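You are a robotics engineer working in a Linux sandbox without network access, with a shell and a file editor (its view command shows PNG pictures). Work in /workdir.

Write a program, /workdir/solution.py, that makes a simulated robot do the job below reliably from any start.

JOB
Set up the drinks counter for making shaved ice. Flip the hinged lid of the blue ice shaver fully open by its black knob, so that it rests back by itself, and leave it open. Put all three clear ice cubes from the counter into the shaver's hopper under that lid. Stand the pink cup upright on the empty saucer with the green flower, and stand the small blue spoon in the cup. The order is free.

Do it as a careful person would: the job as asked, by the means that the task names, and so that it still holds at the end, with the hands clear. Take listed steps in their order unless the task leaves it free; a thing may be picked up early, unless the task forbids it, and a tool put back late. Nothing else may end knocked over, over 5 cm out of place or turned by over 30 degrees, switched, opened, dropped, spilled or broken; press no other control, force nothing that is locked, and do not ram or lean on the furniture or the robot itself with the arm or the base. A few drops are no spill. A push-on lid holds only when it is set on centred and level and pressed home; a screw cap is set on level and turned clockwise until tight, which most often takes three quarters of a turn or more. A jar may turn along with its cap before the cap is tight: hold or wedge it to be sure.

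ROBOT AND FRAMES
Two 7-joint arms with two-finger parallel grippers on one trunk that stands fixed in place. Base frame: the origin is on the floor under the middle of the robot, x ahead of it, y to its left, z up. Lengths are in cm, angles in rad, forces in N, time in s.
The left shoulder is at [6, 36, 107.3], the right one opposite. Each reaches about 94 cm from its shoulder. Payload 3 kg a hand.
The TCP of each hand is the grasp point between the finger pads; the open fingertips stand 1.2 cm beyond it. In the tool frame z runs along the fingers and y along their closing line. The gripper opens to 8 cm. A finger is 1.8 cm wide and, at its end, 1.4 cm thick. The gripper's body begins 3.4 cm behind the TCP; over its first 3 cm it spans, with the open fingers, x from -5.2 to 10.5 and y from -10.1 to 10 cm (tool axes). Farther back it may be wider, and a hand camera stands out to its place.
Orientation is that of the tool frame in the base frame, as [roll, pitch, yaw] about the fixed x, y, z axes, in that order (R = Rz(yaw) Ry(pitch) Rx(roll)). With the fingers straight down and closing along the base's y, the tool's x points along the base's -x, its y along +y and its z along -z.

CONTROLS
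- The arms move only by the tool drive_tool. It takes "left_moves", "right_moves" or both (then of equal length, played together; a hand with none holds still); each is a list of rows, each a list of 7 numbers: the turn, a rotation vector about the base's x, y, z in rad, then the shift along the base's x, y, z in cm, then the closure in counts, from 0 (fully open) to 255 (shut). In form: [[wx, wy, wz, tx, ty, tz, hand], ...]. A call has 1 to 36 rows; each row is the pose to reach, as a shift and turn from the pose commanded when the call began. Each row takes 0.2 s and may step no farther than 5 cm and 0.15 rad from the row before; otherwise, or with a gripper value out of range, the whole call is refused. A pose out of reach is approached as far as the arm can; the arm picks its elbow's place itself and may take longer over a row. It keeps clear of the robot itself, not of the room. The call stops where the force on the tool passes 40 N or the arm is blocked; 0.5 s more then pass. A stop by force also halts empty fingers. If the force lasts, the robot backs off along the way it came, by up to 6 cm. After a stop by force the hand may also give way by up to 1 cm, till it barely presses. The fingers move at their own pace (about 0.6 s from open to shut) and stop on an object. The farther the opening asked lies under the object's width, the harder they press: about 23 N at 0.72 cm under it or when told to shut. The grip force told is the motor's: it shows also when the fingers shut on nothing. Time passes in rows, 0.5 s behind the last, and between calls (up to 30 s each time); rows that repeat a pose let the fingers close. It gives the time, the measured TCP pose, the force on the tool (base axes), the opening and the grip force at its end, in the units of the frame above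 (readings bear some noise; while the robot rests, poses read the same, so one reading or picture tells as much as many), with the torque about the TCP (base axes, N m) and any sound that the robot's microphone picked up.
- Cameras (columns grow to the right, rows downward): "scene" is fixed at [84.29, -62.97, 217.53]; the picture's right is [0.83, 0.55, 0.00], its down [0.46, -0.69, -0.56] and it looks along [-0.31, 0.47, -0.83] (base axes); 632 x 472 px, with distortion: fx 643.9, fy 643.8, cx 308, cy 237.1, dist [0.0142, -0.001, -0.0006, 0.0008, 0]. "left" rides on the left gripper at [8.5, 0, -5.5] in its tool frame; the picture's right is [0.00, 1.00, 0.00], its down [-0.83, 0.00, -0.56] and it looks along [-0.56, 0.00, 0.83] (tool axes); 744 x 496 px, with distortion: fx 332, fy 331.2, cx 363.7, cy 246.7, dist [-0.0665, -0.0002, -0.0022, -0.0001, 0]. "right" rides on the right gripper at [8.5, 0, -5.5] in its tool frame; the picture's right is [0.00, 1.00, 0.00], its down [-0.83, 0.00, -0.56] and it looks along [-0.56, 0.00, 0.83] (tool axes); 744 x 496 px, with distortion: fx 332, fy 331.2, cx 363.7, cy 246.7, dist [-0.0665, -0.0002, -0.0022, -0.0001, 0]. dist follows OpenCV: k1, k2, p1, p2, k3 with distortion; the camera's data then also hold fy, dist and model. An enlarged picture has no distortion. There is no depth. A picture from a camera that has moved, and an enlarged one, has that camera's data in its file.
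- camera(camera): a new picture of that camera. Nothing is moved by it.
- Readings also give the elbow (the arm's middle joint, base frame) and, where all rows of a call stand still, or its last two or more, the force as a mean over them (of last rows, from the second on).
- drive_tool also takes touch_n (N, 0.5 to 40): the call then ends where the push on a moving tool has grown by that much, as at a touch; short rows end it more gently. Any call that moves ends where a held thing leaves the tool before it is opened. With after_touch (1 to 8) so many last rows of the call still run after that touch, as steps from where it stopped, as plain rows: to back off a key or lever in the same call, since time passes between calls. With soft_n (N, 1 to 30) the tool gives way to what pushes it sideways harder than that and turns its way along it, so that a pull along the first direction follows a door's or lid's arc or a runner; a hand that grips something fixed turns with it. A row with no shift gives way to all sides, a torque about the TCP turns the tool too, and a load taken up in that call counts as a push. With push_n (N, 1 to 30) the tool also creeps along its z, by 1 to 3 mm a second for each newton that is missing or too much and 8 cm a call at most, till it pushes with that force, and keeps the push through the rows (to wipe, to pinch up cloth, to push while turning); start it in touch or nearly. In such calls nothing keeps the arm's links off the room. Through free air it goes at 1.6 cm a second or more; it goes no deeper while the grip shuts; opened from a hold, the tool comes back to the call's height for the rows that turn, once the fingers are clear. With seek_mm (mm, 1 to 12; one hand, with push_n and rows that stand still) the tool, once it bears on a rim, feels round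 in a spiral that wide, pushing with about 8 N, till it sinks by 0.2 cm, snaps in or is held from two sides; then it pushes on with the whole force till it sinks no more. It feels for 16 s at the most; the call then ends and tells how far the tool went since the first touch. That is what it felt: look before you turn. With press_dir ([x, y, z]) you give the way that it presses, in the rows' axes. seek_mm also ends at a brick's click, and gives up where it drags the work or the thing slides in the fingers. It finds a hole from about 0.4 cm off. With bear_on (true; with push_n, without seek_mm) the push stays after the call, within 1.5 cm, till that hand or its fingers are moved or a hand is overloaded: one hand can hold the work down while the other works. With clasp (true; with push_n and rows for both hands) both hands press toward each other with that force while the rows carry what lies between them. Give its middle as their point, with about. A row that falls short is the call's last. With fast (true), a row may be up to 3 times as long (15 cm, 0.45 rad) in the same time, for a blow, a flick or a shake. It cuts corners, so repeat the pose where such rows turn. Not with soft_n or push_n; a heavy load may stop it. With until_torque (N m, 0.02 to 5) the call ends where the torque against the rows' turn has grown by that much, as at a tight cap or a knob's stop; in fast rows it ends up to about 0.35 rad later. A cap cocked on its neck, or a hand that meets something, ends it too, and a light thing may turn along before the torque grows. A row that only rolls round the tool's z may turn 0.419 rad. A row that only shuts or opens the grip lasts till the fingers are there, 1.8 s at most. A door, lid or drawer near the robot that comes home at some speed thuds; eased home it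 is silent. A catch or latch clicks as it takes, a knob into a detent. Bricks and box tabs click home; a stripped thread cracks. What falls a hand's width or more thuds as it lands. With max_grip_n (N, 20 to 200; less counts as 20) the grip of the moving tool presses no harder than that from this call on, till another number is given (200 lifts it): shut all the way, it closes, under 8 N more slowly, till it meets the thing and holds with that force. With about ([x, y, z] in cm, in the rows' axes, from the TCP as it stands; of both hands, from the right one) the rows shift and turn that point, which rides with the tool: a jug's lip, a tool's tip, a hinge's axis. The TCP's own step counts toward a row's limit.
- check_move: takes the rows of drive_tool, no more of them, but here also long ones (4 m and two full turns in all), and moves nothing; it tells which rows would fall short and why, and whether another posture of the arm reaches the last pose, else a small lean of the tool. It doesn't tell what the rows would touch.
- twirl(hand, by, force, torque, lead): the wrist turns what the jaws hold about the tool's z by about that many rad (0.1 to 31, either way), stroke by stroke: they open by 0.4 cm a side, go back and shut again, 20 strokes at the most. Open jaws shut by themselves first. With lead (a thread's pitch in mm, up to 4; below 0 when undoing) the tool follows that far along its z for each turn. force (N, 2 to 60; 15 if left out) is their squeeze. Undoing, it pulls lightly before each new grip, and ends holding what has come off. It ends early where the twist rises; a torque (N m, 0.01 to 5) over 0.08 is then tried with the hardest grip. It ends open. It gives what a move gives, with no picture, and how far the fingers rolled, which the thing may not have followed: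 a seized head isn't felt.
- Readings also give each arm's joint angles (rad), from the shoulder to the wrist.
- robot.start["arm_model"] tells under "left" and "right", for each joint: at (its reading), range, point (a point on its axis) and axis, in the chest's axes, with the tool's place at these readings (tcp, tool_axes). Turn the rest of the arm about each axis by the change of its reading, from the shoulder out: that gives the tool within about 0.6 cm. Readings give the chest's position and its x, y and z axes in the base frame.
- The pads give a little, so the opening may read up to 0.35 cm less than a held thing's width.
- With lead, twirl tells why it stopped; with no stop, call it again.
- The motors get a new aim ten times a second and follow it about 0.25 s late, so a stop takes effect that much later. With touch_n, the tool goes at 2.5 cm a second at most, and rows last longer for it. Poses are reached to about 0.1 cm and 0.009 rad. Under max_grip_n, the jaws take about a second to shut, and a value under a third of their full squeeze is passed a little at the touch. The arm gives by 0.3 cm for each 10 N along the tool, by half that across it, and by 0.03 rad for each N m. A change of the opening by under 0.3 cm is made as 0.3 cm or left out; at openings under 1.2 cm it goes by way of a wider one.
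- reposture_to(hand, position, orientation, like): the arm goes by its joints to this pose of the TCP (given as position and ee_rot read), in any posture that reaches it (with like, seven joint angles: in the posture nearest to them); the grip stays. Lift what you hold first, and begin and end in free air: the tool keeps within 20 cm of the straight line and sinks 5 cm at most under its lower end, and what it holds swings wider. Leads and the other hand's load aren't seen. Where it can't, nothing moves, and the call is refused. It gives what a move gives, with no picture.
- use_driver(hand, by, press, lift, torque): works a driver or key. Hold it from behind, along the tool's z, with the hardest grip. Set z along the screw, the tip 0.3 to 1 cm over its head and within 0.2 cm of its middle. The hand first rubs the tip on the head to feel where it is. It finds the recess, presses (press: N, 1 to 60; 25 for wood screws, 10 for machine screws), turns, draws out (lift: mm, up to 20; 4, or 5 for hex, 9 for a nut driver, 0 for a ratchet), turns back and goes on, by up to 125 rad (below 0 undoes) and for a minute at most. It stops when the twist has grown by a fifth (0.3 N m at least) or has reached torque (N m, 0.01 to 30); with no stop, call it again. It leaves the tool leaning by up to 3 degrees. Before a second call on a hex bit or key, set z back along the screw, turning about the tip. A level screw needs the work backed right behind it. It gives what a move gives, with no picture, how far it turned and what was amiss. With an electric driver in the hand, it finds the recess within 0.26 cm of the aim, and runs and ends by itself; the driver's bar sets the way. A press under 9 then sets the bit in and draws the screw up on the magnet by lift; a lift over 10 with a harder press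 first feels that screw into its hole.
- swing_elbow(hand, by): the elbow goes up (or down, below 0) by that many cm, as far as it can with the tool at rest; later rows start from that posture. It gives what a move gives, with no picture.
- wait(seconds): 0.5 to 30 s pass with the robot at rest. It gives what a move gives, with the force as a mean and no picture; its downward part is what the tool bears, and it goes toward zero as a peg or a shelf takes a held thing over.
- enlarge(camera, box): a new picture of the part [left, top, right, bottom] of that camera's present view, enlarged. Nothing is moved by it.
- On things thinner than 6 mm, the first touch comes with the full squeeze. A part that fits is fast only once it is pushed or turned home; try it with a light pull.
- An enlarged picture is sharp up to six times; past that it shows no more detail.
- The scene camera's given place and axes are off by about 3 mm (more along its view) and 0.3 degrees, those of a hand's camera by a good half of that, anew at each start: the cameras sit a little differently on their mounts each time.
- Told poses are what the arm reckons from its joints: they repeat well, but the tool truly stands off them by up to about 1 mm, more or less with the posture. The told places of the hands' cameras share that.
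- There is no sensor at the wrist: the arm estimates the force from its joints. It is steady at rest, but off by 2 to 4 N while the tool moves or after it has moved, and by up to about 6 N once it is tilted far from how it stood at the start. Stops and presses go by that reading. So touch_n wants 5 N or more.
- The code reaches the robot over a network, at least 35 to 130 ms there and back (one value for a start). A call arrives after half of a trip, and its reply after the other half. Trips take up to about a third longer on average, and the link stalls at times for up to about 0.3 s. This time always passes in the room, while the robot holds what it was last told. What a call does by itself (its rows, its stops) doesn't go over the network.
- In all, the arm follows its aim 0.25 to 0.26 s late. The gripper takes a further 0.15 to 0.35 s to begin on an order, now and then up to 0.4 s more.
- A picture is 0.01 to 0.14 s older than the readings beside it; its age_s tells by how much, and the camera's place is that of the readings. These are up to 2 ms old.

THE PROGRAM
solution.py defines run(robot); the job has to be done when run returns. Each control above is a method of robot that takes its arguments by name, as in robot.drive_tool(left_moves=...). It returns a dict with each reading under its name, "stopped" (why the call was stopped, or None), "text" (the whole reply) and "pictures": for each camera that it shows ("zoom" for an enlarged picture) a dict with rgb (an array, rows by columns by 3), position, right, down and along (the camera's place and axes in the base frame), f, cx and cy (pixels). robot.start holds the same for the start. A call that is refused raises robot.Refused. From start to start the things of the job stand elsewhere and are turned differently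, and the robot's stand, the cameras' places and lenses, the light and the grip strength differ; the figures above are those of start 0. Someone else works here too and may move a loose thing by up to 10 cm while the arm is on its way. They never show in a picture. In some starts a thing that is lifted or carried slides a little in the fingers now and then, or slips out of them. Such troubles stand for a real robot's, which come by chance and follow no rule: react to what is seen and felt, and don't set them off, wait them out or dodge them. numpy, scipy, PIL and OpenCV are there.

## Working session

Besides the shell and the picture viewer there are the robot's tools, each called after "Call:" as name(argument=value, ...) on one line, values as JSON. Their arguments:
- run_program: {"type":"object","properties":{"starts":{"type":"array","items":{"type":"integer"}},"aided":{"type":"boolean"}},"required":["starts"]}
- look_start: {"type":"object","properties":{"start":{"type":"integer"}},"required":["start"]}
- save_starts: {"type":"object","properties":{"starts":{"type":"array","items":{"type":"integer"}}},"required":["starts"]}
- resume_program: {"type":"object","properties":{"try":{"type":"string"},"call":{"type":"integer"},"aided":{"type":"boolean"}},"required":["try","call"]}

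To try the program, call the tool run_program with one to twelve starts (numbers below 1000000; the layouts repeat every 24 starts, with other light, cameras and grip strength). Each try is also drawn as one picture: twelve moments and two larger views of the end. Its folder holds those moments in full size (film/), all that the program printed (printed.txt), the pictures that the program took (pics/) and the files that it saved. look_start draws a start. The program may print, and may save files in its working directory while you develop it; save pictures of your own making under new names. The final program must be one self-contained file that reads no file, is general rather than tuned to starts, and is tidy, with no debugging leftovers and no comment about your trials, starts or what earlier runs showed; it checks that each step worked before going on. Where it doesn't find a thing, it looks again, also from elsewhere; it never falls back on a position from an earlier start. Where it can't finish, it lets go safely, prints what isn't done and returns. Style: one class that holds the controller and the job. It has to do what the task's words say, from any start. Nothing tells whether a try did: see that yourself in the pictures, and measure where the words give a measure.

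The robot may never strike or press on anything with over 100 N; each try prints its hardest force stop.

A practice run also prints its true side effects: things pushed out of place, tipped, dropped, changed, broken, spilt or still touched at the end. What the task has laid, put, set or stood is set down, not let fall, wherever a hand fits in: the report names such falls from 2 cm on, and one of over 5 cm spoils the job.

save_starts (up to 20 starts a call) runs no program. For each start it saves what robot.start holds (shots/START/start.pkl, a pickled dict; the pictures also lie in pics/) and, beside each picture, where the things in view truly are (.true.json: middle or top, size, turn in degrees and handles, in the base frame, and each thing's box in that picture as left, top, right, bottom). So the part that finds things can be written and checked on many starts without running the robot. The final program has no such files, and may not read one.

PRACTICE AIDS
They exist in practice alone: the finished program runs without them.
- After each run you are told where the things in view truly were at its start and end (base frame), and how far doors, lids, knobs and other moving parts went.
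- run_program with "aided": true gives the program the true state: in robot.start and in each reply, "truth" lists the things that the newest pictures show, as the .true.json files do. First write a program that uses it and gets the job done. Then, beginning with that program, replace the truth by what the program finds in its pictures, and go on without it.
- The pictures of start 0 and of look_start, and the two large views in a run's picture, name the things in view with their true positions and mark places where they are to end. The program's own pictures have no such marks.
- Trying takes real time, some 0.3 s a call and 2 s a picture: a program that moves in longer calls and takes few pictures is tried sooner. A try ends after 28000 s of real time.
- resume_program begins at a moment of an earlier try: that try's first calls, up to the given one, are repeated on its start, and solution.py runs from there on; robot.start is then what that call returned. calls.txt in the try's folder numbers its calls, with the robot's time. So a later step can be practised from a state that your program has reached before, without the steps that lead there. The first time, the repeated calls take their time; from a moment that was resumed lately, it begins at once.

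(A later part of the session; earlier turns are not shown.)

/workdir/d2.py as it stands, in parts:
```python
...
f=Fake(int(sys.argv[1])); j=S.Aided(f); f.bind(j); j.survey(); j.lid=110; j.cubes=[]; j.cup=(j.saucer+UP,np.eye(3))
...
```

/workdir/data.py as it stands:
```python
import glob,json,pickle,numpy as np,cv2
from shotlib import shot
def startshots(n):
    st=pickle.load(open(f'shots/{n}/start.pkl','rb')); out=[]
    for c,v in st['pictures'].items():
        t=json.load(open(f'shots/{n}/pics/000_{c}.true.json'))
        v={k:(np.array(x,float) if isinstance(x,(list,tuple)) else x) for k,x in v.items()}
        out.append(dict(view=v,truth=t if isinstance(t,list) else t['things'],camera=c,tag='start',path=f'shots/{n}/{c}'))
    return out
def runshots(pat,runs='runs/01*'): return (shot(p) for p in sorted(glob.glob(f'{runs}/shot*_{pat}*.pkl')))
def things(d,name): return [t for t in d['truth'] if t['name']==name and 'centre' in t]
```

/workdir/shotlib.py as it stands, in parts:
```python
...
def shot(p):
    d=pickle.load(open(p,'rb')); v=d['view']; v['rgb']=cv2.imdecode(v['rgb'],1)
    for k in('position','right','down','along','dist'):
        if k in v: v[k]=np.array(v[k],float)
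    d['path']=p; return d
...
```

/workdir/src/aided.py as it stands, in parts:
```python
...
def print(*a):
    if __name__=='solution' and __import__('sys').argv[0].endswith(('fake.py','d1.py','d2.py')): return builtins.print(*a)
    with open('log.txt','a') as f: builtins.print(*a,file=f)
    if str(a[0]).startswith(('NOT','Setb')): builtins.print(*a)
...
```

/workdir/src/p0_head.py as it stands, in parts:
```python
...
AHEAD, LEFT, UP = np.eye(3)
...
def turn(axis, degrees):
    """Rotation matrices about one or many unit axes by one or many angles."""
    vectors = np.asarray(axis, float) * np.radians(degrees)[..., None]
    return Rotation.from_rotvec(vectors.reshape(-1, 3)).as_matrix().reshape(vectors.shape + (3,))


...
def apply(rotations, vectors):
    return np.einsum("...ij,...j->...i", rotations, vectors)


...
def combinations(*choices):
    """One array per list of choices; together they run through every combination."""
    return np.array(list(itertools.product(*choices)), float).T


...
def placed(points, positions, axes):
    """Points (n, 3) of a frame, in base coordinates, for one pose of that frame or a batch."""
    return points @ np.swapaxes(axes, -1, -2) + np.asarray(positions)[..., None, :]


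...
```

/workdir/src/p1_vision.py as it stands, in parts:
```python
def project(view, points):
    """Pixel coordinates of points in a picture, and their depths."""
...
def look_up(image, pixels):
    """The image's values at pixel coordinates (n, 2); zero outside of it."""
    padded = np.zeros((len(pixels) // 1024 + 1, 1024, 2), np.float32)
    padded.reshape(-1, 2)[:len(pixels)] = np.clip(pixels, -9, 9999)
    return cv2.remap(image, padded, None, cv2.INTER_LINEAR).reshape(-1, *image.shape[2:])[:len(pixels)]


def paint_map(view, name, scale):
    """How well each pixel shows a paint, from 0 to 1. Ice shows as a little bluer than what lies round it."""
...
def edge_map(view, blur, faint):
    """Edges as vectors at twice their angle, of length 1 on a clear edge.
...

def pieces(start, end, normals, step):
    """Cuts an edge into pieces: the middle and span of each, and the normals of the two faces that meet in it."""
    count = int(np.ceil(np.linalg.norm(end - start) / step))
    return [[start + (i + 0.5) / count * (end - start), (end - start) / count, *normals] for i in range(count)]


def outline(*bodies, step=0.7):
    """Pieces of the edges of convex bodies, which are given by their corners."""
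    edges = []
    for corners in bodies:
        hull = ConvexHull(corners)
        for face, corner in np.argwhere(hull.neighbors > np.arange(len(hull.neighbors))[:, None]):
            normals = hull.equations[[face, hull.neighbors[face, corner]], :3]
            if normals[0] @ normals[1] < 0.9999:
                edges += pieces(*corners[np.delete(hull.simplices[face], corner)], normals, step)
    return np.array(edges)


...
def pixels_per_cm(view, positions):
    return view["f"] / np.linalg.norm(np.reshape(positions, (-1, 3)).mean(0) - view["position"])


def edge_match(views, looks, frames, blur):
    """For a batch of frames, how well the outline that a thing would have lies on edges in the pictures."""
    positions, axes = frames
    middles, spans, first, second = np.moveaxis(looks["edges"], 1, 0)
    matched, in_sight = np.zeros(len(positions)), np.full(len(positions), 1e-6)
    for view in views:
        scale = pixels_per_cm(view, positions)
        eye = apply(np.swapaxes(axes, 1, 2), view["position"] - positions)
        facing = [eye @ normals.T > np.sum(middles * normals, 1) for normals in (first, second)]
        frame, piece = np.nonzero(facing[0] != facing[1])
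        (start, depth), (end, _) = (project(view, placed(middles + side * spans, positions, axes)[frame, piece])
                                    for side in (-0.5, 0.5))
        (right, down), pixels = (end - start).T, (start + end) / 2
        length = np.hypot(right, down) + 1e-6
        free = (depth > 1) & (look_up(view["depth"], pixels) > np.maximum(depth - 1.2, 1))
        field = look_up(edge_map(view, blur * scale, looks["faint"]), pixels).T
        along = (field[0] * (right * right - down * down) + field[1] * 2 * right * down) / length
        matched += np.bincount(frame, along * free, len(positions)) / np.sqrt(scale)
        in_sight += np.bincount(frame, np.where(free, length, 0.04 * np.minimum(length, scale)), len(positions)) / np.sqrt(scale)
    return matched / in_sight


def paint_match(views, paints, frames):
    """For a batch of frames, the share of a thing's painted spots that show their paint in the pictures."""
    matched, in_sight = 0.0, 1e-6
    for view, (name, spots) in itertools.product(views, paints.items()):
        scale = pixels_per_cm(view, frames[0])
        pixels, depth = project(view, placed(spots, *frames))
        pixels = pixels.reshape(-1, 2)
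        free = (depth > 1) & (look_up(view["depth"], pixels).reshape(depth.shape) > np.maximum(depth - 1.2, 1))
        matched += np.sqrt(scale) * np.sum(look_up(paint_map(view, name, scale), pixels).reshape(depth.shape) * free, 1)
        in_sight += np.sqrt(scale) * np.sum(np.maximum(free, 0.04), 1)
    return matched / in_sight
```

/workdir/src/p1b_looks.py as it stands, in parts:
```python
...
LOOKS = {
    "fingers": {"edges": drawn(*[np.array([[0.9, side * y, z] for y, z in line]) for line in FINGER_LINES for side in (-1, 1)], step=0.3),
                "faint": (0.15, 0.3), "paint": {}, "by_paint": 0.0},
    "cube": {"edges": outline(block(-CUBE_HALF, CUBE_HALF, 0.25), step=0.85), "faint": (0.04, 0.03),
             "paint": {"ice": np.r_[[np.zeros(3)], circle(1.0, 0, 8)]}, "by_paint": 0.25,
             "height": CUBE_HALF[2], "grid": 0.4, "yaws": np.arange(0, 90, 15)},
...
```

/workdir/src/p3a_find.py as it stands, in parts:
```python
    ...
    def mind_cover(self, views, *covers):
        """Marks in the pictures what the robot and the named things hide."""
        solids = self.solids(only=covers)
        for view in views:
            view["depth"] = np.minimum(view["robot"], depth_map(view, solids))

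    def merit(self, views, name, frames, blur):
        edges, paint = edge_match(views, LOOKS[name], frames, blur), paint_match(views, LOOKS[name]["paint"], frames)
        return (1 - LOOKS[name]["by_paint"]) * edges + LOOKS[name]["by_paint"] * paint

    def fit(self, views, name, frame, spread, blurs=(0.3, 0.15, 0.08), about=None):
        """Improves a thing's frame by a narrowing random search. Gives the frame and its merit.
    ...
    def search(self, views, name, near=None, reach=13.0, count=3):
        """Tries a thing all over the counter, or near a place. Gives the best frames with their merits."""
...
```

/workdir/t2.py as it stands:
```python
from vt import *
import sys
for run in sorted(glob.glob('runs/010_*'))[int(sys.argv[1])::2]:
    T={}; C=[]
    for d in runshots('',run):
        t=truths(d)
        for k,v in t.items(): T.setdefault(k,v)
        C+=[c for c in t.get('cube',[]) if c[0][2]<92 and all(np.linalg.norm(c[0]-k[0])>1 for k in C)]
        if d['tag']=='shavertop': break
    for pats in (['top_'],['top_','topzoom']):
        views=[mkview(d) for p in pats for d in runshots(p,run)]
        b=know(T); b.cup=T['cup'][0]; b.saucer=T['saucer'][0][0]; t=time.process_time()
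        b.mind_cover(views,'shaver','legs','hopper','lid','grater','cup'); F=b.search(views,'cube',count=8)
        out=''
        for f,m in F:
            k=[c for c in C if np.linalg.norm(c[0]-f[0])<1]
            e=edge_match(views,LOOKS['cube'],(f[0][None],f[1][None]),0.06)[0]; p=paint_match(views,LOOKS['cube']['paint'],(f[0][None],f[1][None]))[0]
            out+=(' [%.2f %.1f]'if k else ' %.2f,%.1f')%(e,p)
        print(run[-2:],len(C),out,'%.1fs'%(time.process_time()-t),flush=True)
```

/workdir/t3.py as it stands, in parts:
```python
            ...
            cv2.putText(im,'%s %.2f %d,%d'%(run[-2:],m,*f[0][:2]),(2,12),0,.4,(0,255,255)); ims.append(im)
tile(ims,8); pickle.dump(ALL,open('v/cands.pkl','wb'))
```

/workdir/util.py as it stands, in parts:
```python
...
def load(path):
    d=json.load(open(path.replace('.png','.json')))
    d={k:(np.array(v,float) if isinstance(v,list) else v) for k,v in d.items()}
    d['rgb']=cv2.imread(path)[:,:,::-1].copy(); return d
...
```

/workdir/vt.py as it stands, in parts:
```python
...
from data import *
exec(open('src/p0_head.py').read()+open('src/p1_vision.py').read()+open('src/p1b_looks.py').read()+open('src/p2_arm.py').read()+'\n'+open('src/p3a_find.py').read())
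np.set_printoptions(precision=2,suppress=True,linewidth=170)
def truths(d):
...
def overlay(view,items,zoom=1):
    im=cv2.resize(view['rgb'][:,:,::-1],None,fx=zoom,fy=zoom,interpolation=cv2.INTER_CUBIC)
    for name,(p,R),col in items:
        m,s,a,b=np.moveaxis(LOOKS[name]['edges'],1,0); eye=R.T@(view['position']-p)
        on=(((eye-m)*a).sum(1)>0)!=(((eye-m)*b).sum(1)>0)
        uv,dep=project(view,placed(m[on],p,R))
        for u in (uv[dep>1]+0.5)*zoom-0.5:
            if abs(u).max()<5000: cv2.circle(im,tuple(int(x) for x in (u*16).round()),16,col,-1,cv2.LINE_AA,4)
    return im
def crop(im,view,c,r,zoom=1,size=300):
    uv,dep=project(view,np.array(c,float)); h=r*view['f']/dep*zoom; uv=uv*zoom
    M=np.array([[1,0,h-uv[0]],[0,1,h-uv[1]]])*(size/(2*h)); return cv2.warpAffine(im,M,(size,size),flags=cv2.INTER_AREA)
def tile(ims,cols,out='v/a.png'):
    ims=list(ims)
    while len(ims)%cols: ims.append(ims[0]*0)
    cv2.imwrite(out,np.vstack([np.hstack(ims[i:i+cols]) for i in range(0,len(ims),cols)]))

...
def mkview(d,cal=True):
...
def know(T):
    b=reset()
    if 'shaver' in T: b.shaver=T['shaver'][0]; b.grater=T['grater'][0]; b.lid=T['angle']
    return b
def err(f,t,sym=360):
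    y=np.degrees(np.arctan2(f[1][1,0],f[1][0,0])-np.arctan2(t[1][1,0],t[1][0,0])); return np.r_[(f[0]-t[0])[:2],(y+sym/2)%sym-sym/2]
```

View /workdir/v/a.png

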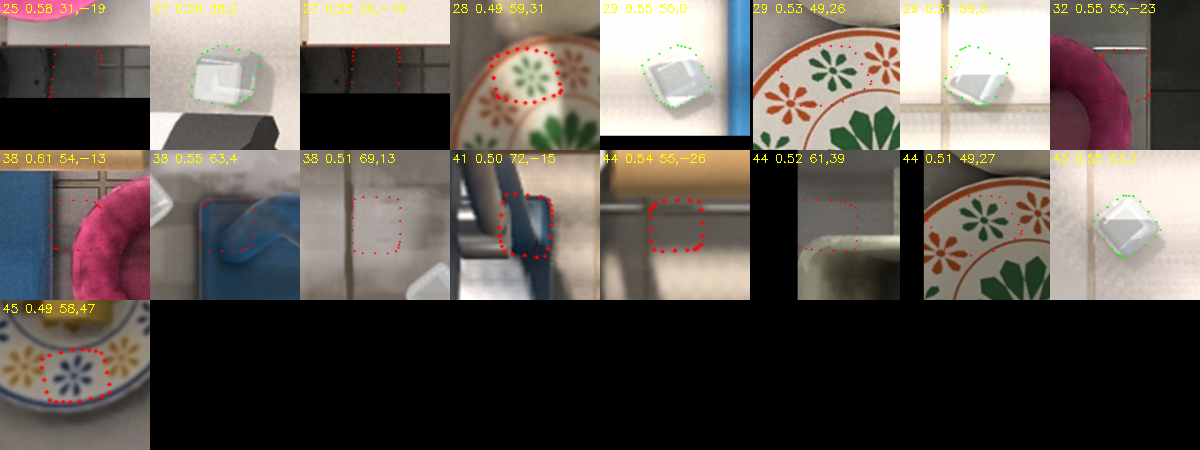

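```bash
cd /workdir && cat > t4.py <<'E'
from vt import *
ALL=pickle.load(open('v/cands.pkl','rb')); rows=[]
def feats(views,f):
    m,s,a,b=np.moveaxis(LOOKS['cube']['edges'],1,0); num=np.zeros((3,4)); den=np.zeros(4); full=[]
    for v in views:
        eye=f[1].T@(v['position']-f[0]); on=(((eye-m)*a).sum(1)>0)!=(((eye-m)*b).sum(1)>0)
        sc=pixels_per_cm(v,f[0]); (p0,dep),(p1,_)=(project(v,placed(m[on]+k*s[on],*f)) for k in(-.5,.5))
        px=(p0+p1)/2; r,d=(p1-p0).T; L=np.hypot(r,d); free=look_up(v['depth'],px)>dep-1.2
        c=project(v,f[0])[0]; n=np.c_[d,-r]/L[:,None]; n*=np.sign(((px-c)*n).sum(1))[:,None]
        if 'lg' not in v: v['lg']=np.log(cv2.GaussianBlur(v['rgb'].astype(np.float32),(0,0),max(0.8,0.09*sc))+12)
        df=look_up(v['lg'],px-n*0.25*sc)-look_up(v['lg'],px+n*0.25*sc)
        fl=look_up(edge_map(v,0.06*sc,(0.04,0.03)),px).T; e=(fl[0]*(r*r-d*d)+fl[1]*2*r*d)/L**2
        bl=df[:,2]-df[:,0]; w=L*free/np.sqrt(sc); full.append(L.sum()/np.sqrt(sc))
        q=(np.floor(np.arctan2(m[on][:,1],m[on][:,0])/(np.pi/2)+0.5)%4).astype(int)
        for i,x in enumerate((e,np.tanh(bl/0.02)*(np.abs(bl)<0.3),np.tanh(df[:,1]/0.04))): num[i]+=np.bincount(q,w*x,4)
        den+=np.bincount(q,w,4)
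    fl=0.9*np.min(full)
    return np.r_[num.sum(1)/max(den.sum(),fl),(num/np.maximum(den,fl/4)).min(1)[:2]]
for run in sorted({a[0] for a in ALL}):
    T={}
    for d in runshots('top_',run): T.update(truths(d))
    views=[mkview(d) for p in ['top_','topzoom'] for d in runshots(p,run)]
    b=know(T); b.cup=T['cup'][0]; b.mind_cover(views,'shaver','legs','hopper','lid','grater','cup')
    rows+=[np.r_[k,int(run[-2:]),f[0][:2],feats(views,f)] for r,f,k,m in ALL if r==run]
R=np.array(rows); Tt=R[R[:,0]>0]; Ff=R[R[:,0]==0]
for i,n in enumerate(['edge','blue','lum','edgemin','bluemin']): print(n,np.sort(Tt[:,4+i])[[0,1,2,5,18]],np.sort(Ff[:,4+i])[::-1][[0,1,2,5,18]])
sc=lambda X:X[:,4]+X[:,5]
print(np.sort(sc(Tt))[:6],np.sort(sc(Ff))[::-1][:6]); print(Ff[np.argsort(-sc(Ff))[:4]]); print(Tt[np.argsort(sc(Tt))[:4]])
E
python3 t4.py
```

```text
edge [0.38 0.41 0.43 0.47 0.58] [0.61 0.54 0.5  0.48 0.36]
blue [0.73 0.76 0.78 0.91 0.99] [0.79 0.76 0.72 0.66 0.51]
lum [-0.12 -0.1  -0.08  0.27  0.89] [0.85 0.82 0.81 0.75 0.46]
edgemin [0.15 0.17 0.19 0.3  0.45] [0.21 0.2  0.19 0.17 0.06]
bluemin [0.31 0.39 0.49 0.71 0.97] [0.68 0.58 0.56 0.41 0.17]
[1.14 1.25 1.27 1.3  1.36 1.38] [1.28 1.04 1.03 1.01 0.97 0.96]
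[[  0.    44.    55.7  -26.54   0.5    0.79  -0.27  -0.06   0.  ]
 [  0.    32.    45.44  30.95   0.35   0.69  -0.03   0.17   0.58]
 [  0.    25.    42.86  25.96   0.27   0.76  -0.03   0.16   0.68]
 [  0.    27.    41.91  22.46   0.28   0.72  -0.05   0.17   0.54]]
[[ 1.   29.   59.08  3.47  0.38  0.76  0.62  0.19  0.51]
 [ 1.   29.   50.53 -0.63  0.43  0.82  0.27  0.15  0.39]
 [ 1.   40.   55.35 -3.8   0.54  0.73  0.8   0.39  0.31]
 [ 1.   45.   70.68 -0.21  0.49  0.81 -0.1   0.34  0.49]]
```

```bash
cd /workdir && python3 - <<'E'
s=open('src/p1_vision.py').read()
i=s.index('def edge_match'); j=s.index('def paint_match')
s=s[:i]+'''def unhidden(view, pixels, depth):
    return look_up(view["depth"], pixels.reshape(-1, 2)).reshape(depth.shape) > np.where(depth > 2, depth - 1.2, np.inf)


def edge_match(views, looks, frames, blur):
    """For a batch of frames, how well the outline that a thing would have lies on edges in the pictures.

    Parts that are out of sight do not count, unless all pictures together show less than one outline.
    """
    positions, axes = frames
    middles, spans, first, second = np.moveaxis(looks["edges"], 1, 0)
    matched, in_sight, whole = np.zeros(len(positions)), np.zeros(len(positions)), np.inf
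    for view in views:
        scale = pixels_per_cm(view, positions)
        eye = apply(np.swapaxes(axes, 1, 2), view["position"] - positions)
        facing = [eye @ normals.T > np.sum(middles * normals, 1) for normals in (first, second)]
        frame, piece = np.nonzero(facing[0] != facing[1])
        (start, depth), (end, _) = (project(view, placed(middles + side * spans, positions, axes)[frame, piece])
                                    for side in (-0.5, 0.5))
        length, pixels = np.linalg.norm(end - start, axis=1) + 1e-6, (start + end) / 2
        right, down = (end - start).T / length * np.where(facing[0][frame, piece], 1, -1)
        field = look_up(edge_map(view, blur * scale, looks["faint"]), pixels).T
        match = field[0] * (right * right - down * down) + field[1] * 2 * right * down
        if "ice" in looks["paint"]:
            rise = look_up(blue_slope(view, max(blur, 0.15) * scale), pixels).T
            match = (match + np.tanh(rise[0] * down - rise[1] * right)) / 2
        weight = length * unhidden(view, pixels, depth) / np.sqrt(scale)
        matched += np.bincount(frame, match * weight, len(positions))
        in_sight += np.bincount(frame, weight, len(positions))
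        whole = min(whole, np.sqrt(scale) * np.linalg.norm(spans, axis=1)[piece].sum() / len(positions))
    return matched / np.maximum(in_sight, looks["in_sight"] * whole)


def paint_match(views, paints, frames):
    """For a batch of frames, the share of a thing's painted spots in sight that show their paint."""
    matched, in_sight = 0.0, 0.0
    for view, (name, spots) in itertools.product(views, paints.items()):
        scale = pixels_per_cm(view, frames[0])
        pixels, depth = project(view, placed(spots, *frames))
        weight = np.sqrt(scale) * unhidden(view, pixels, depth)
        matched += np.sum(weight * look_up(paint_map(view, name, scale), pixels.reshape(-1, 2)).reshape(depth.shape), 1)
        in_sight += weight.sum(1)
    return matched / np.maximum(in_sight, 1 + sum(len(spots) for spots in paints.values()))


'''
s=s.replace('''def pieces(''','''def blue_slope(view, blur):
    """The way in which the picture grows bluer, of length 1 on a step that is only just clear."""
    key = "blue", round(2 * np.log2(max(blur, 1.0)))
    if key not in view:
        blur = 2 ** (key[1] / 2)
        red, _, blue = cv2.split(np.log(cv2.GaussianBlur(view["rgb"].astype(np.float32), (0, 0), blur) + 12))
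        slope = np.dstack(np.gradient(2.5 * blur * (blue - red))[::-1])
        view[key] = (slope / 0.02 * (np.linalg.norm(slope, axis=2, keepdims=True) < 0.3)).astype(np.float32)
    return view[key]


def pieces(''')
s=s.replace('''                edges += pieces(*corners[np.delete(hull.simplices[face], corner)], normals, step)''','''                start, end = corners[np.delete(hull.simplices[face], corner)]
                edges += pieces(start, end, normals[::1 if np.cross(*normals) @ (end - start) > 0 else -1], step)''')
open('src/p1_vision.py','w').write(s)
s=open('src/p1b_looks.py').read()
s=s.replace('"by_paint": 0.25,','"by_paint": 0.0,').replace('"faint":','"in_sight": 0.5, "faint":').replace('step=0.85), "in_sight": 0.5','step=0.85), "in_sight": 0.75')
open('src/p1b_looks.py','w').write(s)
s=open('t2.py').read()
s=s.replace("for pats in (['top_'],['top_','topzoom']):","for pats in (['top_'],):").replace("out+=(' [%.2f %.1f]'if k else ' %.2f,%.1f')%(e,p)","out+=' [%.2f]'%m if k else ' %.2f(%d,%d)'%(m,*f[0][:2])").replace("count=8","count=6")
open('t2.py','w').write(s)
E
export OMP_NUM_THREADS=1; (python3 t2.py 0 > c1.out 2>&1 &  python3 t2.py 1 > c2.out 2>&1; wait); cat c1.out c2.out
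```

```text
25 4  [0.89] [0.86] [0.64] 0.57(50,30) 0.55(42,26) 0.54(39,24) 0.6s
28 3  [0.90] 0.76(72,0) [0.74] [0.71] 0.55(59,32) 0.52(54,47) 0.6s
32 3  [0.94] [0.89] [0.85] 0.61(45,31) 0.50(50,32) 0.48(53,36) 0.6s
39 3  [0.86] [0.85] [0.77] 0.60(47,20) 0.56(52,47) 0.54(36,15) 0.6s
41 3  [0.82] [0.78] [0.78] 0.58(51,28) 0.52(56,28) 0.48(49,46) 0.6s
45 3  [0.73] [0.69] [0.66] 0.56(61,17) 0.53(53,18) 0.53(58,47) 0.6s
27 3  [0.75] [0.72] [0.68] 0.54(50,23) 0.53(42,22) 0.53(47,22) 0.6s
29 3  [0.73] [0.68] [0.66] 0.62(49,25) 0.56(46,24) 0.54(43,52) 0.6s
38 3  [0.92] [0.92] [0.84] 0.58(41,33) 0.51(65,-16) 0.46(69,13) 0.6s
40 3  [0.86] [0.85] [0.77] 0.53(38,31) 0.48(57,52) 0.47(45,36) 0.6s
44 3  [0.76] [0.72] [0.71] 0.66(49,26) 0.55(37,22) 0.53(41,23) 0.6s
46 3  [0.89] [0.80] [0.78] 0.56(63,25) 0.55(61,29) 0.55(68,23) 0.6s
```

```bash
cd /workdir && cat > t5.py <<'E'
from vt import *
ims=[]
for d in runshots('hopper_'):
    T=truths(d); v=mkview(d); b=know(T); b.mind_cover([v]); C=[c for c in T['cube'] if 108<c[0][2]<118]
    x,y,yaw,z=combinations(np.arange(-3.6,3.7,0.3),np.arange(-3.6,3.7,0.3),np.arange(0,90,10),[21.7,24.3])
    P=b.shaver[0]+np.c_[x,y,z]; A=turn(UP,yaw); M=b.merit([v],'cube',(P,A),0.12); out=''; it=[]
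    for i in range(len(C)+1):
        k=np.argmax(M); f,m=b.fit([v],'cube',(P[k],A[k]),[.15,.15,0,0,0,5],(0.1,0.05))
        M[np.linalg.norm(project(v,P)[0]-project(v,P[k])[0],axis=1)<1.5*pixels_per_cm(v,P[k])]=-1
        e=min(np.linalg.norm(c[0][:2]-f[0][:2]) for c in C); out+=(' [%.2f]' if e<0.9 else ' %.2f')%m; it.append(('cube',f,(0,255,0) if e<.9 else (0,0,255)))
    print(d['path'][14:16],len(C),out,end=' |')
    if len(C)>=2 and len(ims)<24: ims.append(crop(overlay(v,it[:-1]),v,b.shaver[0]+22*UP,5.5,1,160))
tile(ims,8)
E
rm -f v/a.png; python3 t5.py
```

```text
25 1  0.39 0.37 |25 2  [0.66] 0.38 0.36 |25 3  [0.59] [0.53] 0.31 0.36 |27 1  0.39 0.50 |27 2  [0.54] 0.41 0.50 |27 3  [0.51] [0.66] 0.40 0.51 |28 1  [0.36] 0.43 |28 1  [0.45] 0.39 |28 2  0.38 0.32 0.34 |29 1  0.39 0.35 |29 2  [0.64] 0.36 0.39 |29 3  [0.59] 0.37 0.41 0.36 |32 1  [0.80] 0.41 |32 2  [0.53] [0.52] 0.36 |32 3  [0.55] [0.50] [0.61] 0.36 |38 1  0.44 0.40 |38 2  0.42 0.39 0.43 |38 3  0.43 0.38 0.31 0.27 |39 1  0.38 0.42 |39 2  0.40 0.30 0.31 |39 3  0.47 0.30 0.31 0.29 |40 1  0.45 0.46 |40 2  0.50 0.49 [0.40] |40 3  0.48 [0.41] 0.37 0.32 |41 1  0.42 0.38 |41 2  0.42 0.41 0.42 |41 3  0.42 0.35 [0.31] 0.36 |44 1  0.45 0.32 |44 2  0.35 0.45 0.32 |44 3  [0.42] [0.42] 0.34 0.31 |45 1  0.37 0.40 |45 2  [0.70] 0.40 0.37 |45 3  [0.63] 0.31 0.31 0.37 |46 1  0.32 0.31 |46 2  0.40 0.34 0.30 |46 3  [0.51] 0.37 0.34 0.39 |
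```

View /workdir/v/a.png

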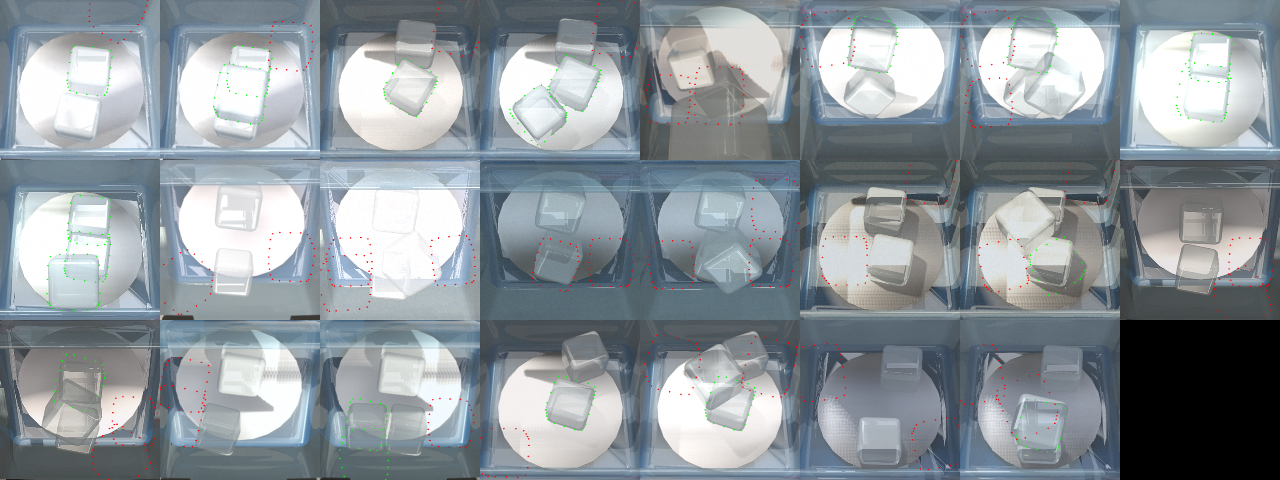

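```bash
cd /workdir && python3 - <<'E'
from vt import *
for run in sorted(glob.glob('runs/010_*')):
    out=''
    A=[pickle.load(open(p,'rb')) for p in sorted(glob.glob(run+'/shot*hopper_*.pkl'))]
    for a,b in zip(A,A[1:]):
        if a['tag']=='overhopper' and b['tag']=='hopper':
            Ta,Tb=truths(a),truths(b); held=[c[0] for c in Ta['cube'] if c[0][2]>117][-1]; old=[c[0] for c in Ta['cube'] if 108<c[0][2]<117]
            new=[c[0] for c in Tb['cube'] if c[0][2]>108]; k=max(new,key=lambda c:min([np.linalg.norm(c-o) for o in old],default=0))
            out+=' %s->%s'%((held-Ta['shaver'][0][0])[:2].round(1),(k-Ta['shaver'][0][0]).round(1))
    print(run[-2:],out)
E
```

```text
25  [ 0.1 -0.5]->[ 0.  -0.3 21.7] [-1.9  0. ]->[-2.7  0.3 21.8] [-2.2  0. ]->[-1.9  0.  24.5]
27  [ 2.3 -0.4]->[ 2.8 -1.1 21.7] [-1.6 -0.3]->[-0.5 -0.6 21.7] [-2.2  0.4]->[-2.3  1.4 21.8]
28  [1.2 0. ]->[ 1.1 -0.2 21.7] [-1.7 -0.4]->[-3.2  0.  31.5] [-0.5 -0.1]->[-3.2  0.  31.5]
29  [ 0.7 -0.3]->[ 1.1 -0.8 21.7] [-2.4 -0.4]->[-2.5 -0.6 21.7] [-0.9  0.7]->[-0.9  0.8 24.3]
32  [ 0.7 -0.2]->[ 1.4 -0.6 21.7] [-1.8 -0.2]->[-1.3 -0.4 21.7] [-2.3  0.4]->[-3.3  0.3 24.1]
38  [ 2.4 -0.5]->[ 3.1 -0.7 21.7] [-2.3  0.1]->[-2.4 -0.2 21.7] [0.  0.4]->[ 0.3  0.8 24.3]
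39  [ 1.6 -0.2]->[ 1.3 -0.2 21.7] [-2.3  0. ]->[-2.6  0.  21.7] [-0.4  0.5]->[-0.1  0.7 24.3]
40  [ 2.3 -0.4]->[ 2.  -0.2 21.7] [-1.7 -0.3]->[-1.4 -0.6 21.7] [0.1 0.5]->[ 0.3  0.9 24.3]
41  [ 2.3 -0.4]->[ 2.7 -0.3 21.7] [-2.4  0.2]->[-1.6  0.  21.7] [-0.6 -0.7]->[-0.5 -0.6 24.3]
44  [ 0.8 -0.2]->[ 2.5 -1.5 21.8] [-2.2  0.1]->[-2.2  0.1 21.7] [0.3 0.6]->[ 2.6  0.6 21.8]
45  [ 0.8 -0.3]->[ 3.1 -1.7 21.8] [-2.4  0. ]->[-0.4 -0.7 21.8] [0.4 0.3]->[ 0.5  0.3 24.5]
46  [ 0.7 -0.3]->[ 2.4 -1.6 21.8] [-2.4  0.1]->[-2.8  0.  21.7] [-2.1  0.2]->[-2.4  0.  24.4]
```

```bash
cd /workdir && cat > t6.py <<'E'
from vt import *
import sys
for pat,name,cov,sym in (('cubeclose','cube',('shaver','legs','hopper','lid','grater'),90),('cupclose','cup',('shaver','lid','grater'),360),('spoonclose','spoon',('shaver','legs','hopper','lid','grater'),360)):
    R=[];t=time.process_time()
    for d in runshots(pat):
        T=truths(d); v=mkview(d); b=know(T); b.mind_cover([v],*cov); tcp=d['poses'][d['camera']][0]
        if name not in T: print('not in view',d['path']); continue
        c=min(T[name],key=lambda c:np.linalg.norm(c[0]-tcp)); F=b.search([v],name,near=c[0],count=3)
        tr=[(f,m) for f,m in F if np.linalg.norm(f[0]-c[0])<1]; fa=[m for f,m in F if all(np.linalg.norm(f[0]-k[0])>2 for k in T[name])]
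        R.append(np.r_[tr[0][1] if tr else 0,max(fa,default=0),err(tr[0][0],c,sym) if tr else [9,9,9]])
        if not tr: print('missed',d['path'],c[0],tcp)
    R=np.array(R); print(name,'true',np.sort(R[:,0])[:8],'false',np.sort(R[:,1])[::-1][:6],'err',np.sort(np.abs(R[:,2:]),0)[-3:].T.tolist().__repr__()[:0],np.sort(np.abs(R[:,2:]),0)[-3:].T.ravel(),(time.process_time()-t)/len(R))
E
python3 t6.py
cat > t7.py <<'E'
from vt import *
def edge(views,starts,along,across):
    pts=starts[:,None]+along; S=0;N=0
    for v in views:
        g=np.log(cv2.GaussianBlur(v['rgb'][...,1].astype(np.float32),(0,0),1.0)+12)
        (a,da),(b,db)=(project(v,pts+s*0.7*across) for s in(1,-1))
        ok=unhidden(v,a,da)&unhidden(v,b,db)
        st=(look_up(g,a.reshape(-1,2))-look_up(g,b.reshape(-1,2))).reshape(ok.shape)
        S=S+(np.clip(st,-0.5,0.5)*ok).sum(1); N=N+ok.sum(1)
    M=S/np.maximum(N,len(along)); k=np.argmax(M); return starts[k],M[k],M[np.linalg.norm(starts-starts[k],axis=1)>2.5].max()
def run(views,T,tag):
    b=know(T); b.mind_cover(views,'shaver','lid','grater'); x,y=b.shaver[0][:2]
    f,m,m2=edge(views,np.arange(14,48,.5)[:,None]*AHEAD+90*UP,(y+np.arange(-15,50,1.))[:,None]*LEFT,AHEAD)
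    e,n,n2=edge(views,(y+np.arange(-45,-9,.5))[:,None]*LEFT+90*UP,(f[0]+np.arange(1,45,1.))[:,None]*AHEAD,LEFT)
    print(tag,'%.1f %.2f/%.2f  %.1f %.2f/%.2f'%(f[0],m,m2,e[1]-y,n,n2),end=' | ')
for r in sorted(glob.glob('runs/010_*')):
    ds=list(runshots('top_',r)); T={}
    for d in ds: T.update(truths(d))
    run([mkview(d) for d in ds],T,r[-2:])
E
python3 t7.py
```

```text
missed runs/010_start25/shot018_cubeclose_left.pkl [39.8 15.8 91.3] [39.43 14.45 99.31]
cube true [0.   0.62 0.65 0.7  0.71 0.72 0.73 0.75] false [0.65 0.59 0.57 0.57 0.5  0.49] err  [0.24 0.28 9.   0.18 0.19 9.   2.22 7.51 9.  ] 0.43836256402702706
cup true [0.69 0.7  0.75 0.75 0.76 0.77 0.77 0.78] false [0.43 0.   0.   0.   0.   0.  ] err  [0.11 0.16 0.2  0.11 0.12 0.16 0.   0.   0.  ] 0.1605041869999999
missed runs/010_start38/shot036_spoonclose_left.pkl [39.1 11.3 90.2] [42.55 11.72 99.19]
missed runs/010_start40/shot033_spoonclose_left.pkl [33.  -4.9 90.2] [28.38 -4.9  99.32]
spoon true [0.   0.   0.45 0.49 0.55 0.68 0.69 0.8 ] false [0.71 0.7  0.69 0.68 0.67 0.66] err  [  0.29   9.     9.     0.2    9.     9.     9.     9.   177.21] 0.47439226888235286
25 32.0 0.50/0.18  -22.0 0.42/0.12 | 27 32.0 0.50/0.20  -21.5 0.48/0.10 | 28 37.5 0.43/0.25  -22.5 0.38/0.12 | 29 27.0 0.45/0.12  -21.5 0.44/0.13 | 32 27.5 0.49/0.02  -22.0 0.36/0.14 | 38 27.0 0.50/0.05  -22.0 0.45/0.13 | 39 22.5 0.50/0.01  -21.5 0.45/0.12 | 40 27.0 0.49/0.01  -22.0 0.45/0.06 | 41 37.5 0.49/0.18  -22.0 0.38/0.11 | 44 27.0 0.49/0.10  -22.0 0.27/0.16 | 45 37.5 0.50/0.16  -22.0 0.43/0.19 | 46 37.5 0.50/0.16  -21.5 0.47/0.10 | 
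```

```bash
cd /workdir && rm -f v/a.png && python3 - <<'E'
from vt import *
ims=[]
for p in ['runs/010_start25/shot018_cubeclose_left.pkl']+sorted(glob.glob('runs/010_*/shot*spoonclose*'))[:17]:
    d=shot(p); T=truths(d); v=mkview(d); name='cube' if 'cube' in p else 'spoon'; b=know(T); b.mind_cover([v],'shaver','legs','hopper','lid','grater')
    tcp=d['poses'][d['camera']][0]; c=min(T[name],key=lambda c:np.linalg.norm(c[0]-tcp)); F=b.search([v],name,near=c[0],count=3)
    if np.linalg.norm(F[0][0][0]-c[0])<0.5 and F[0][1]>0.75 and len(ims)>1: continue
    im=overlay(v,[(name,F[0][0],(0,0,255)),(name,c,(0,255,0))]); im[v['depth']<12]//=2
    im=cv2.resize(im,(420,280),interpolation=cv2.INTER_AREA); cv2.putText(im,p[14:24]+' %.2f'%F[0][1],(2,12),0,.4,(0,255,255)); ims.append(im)
tile(ims[:9],3)
E
```

```text
(no output)
```

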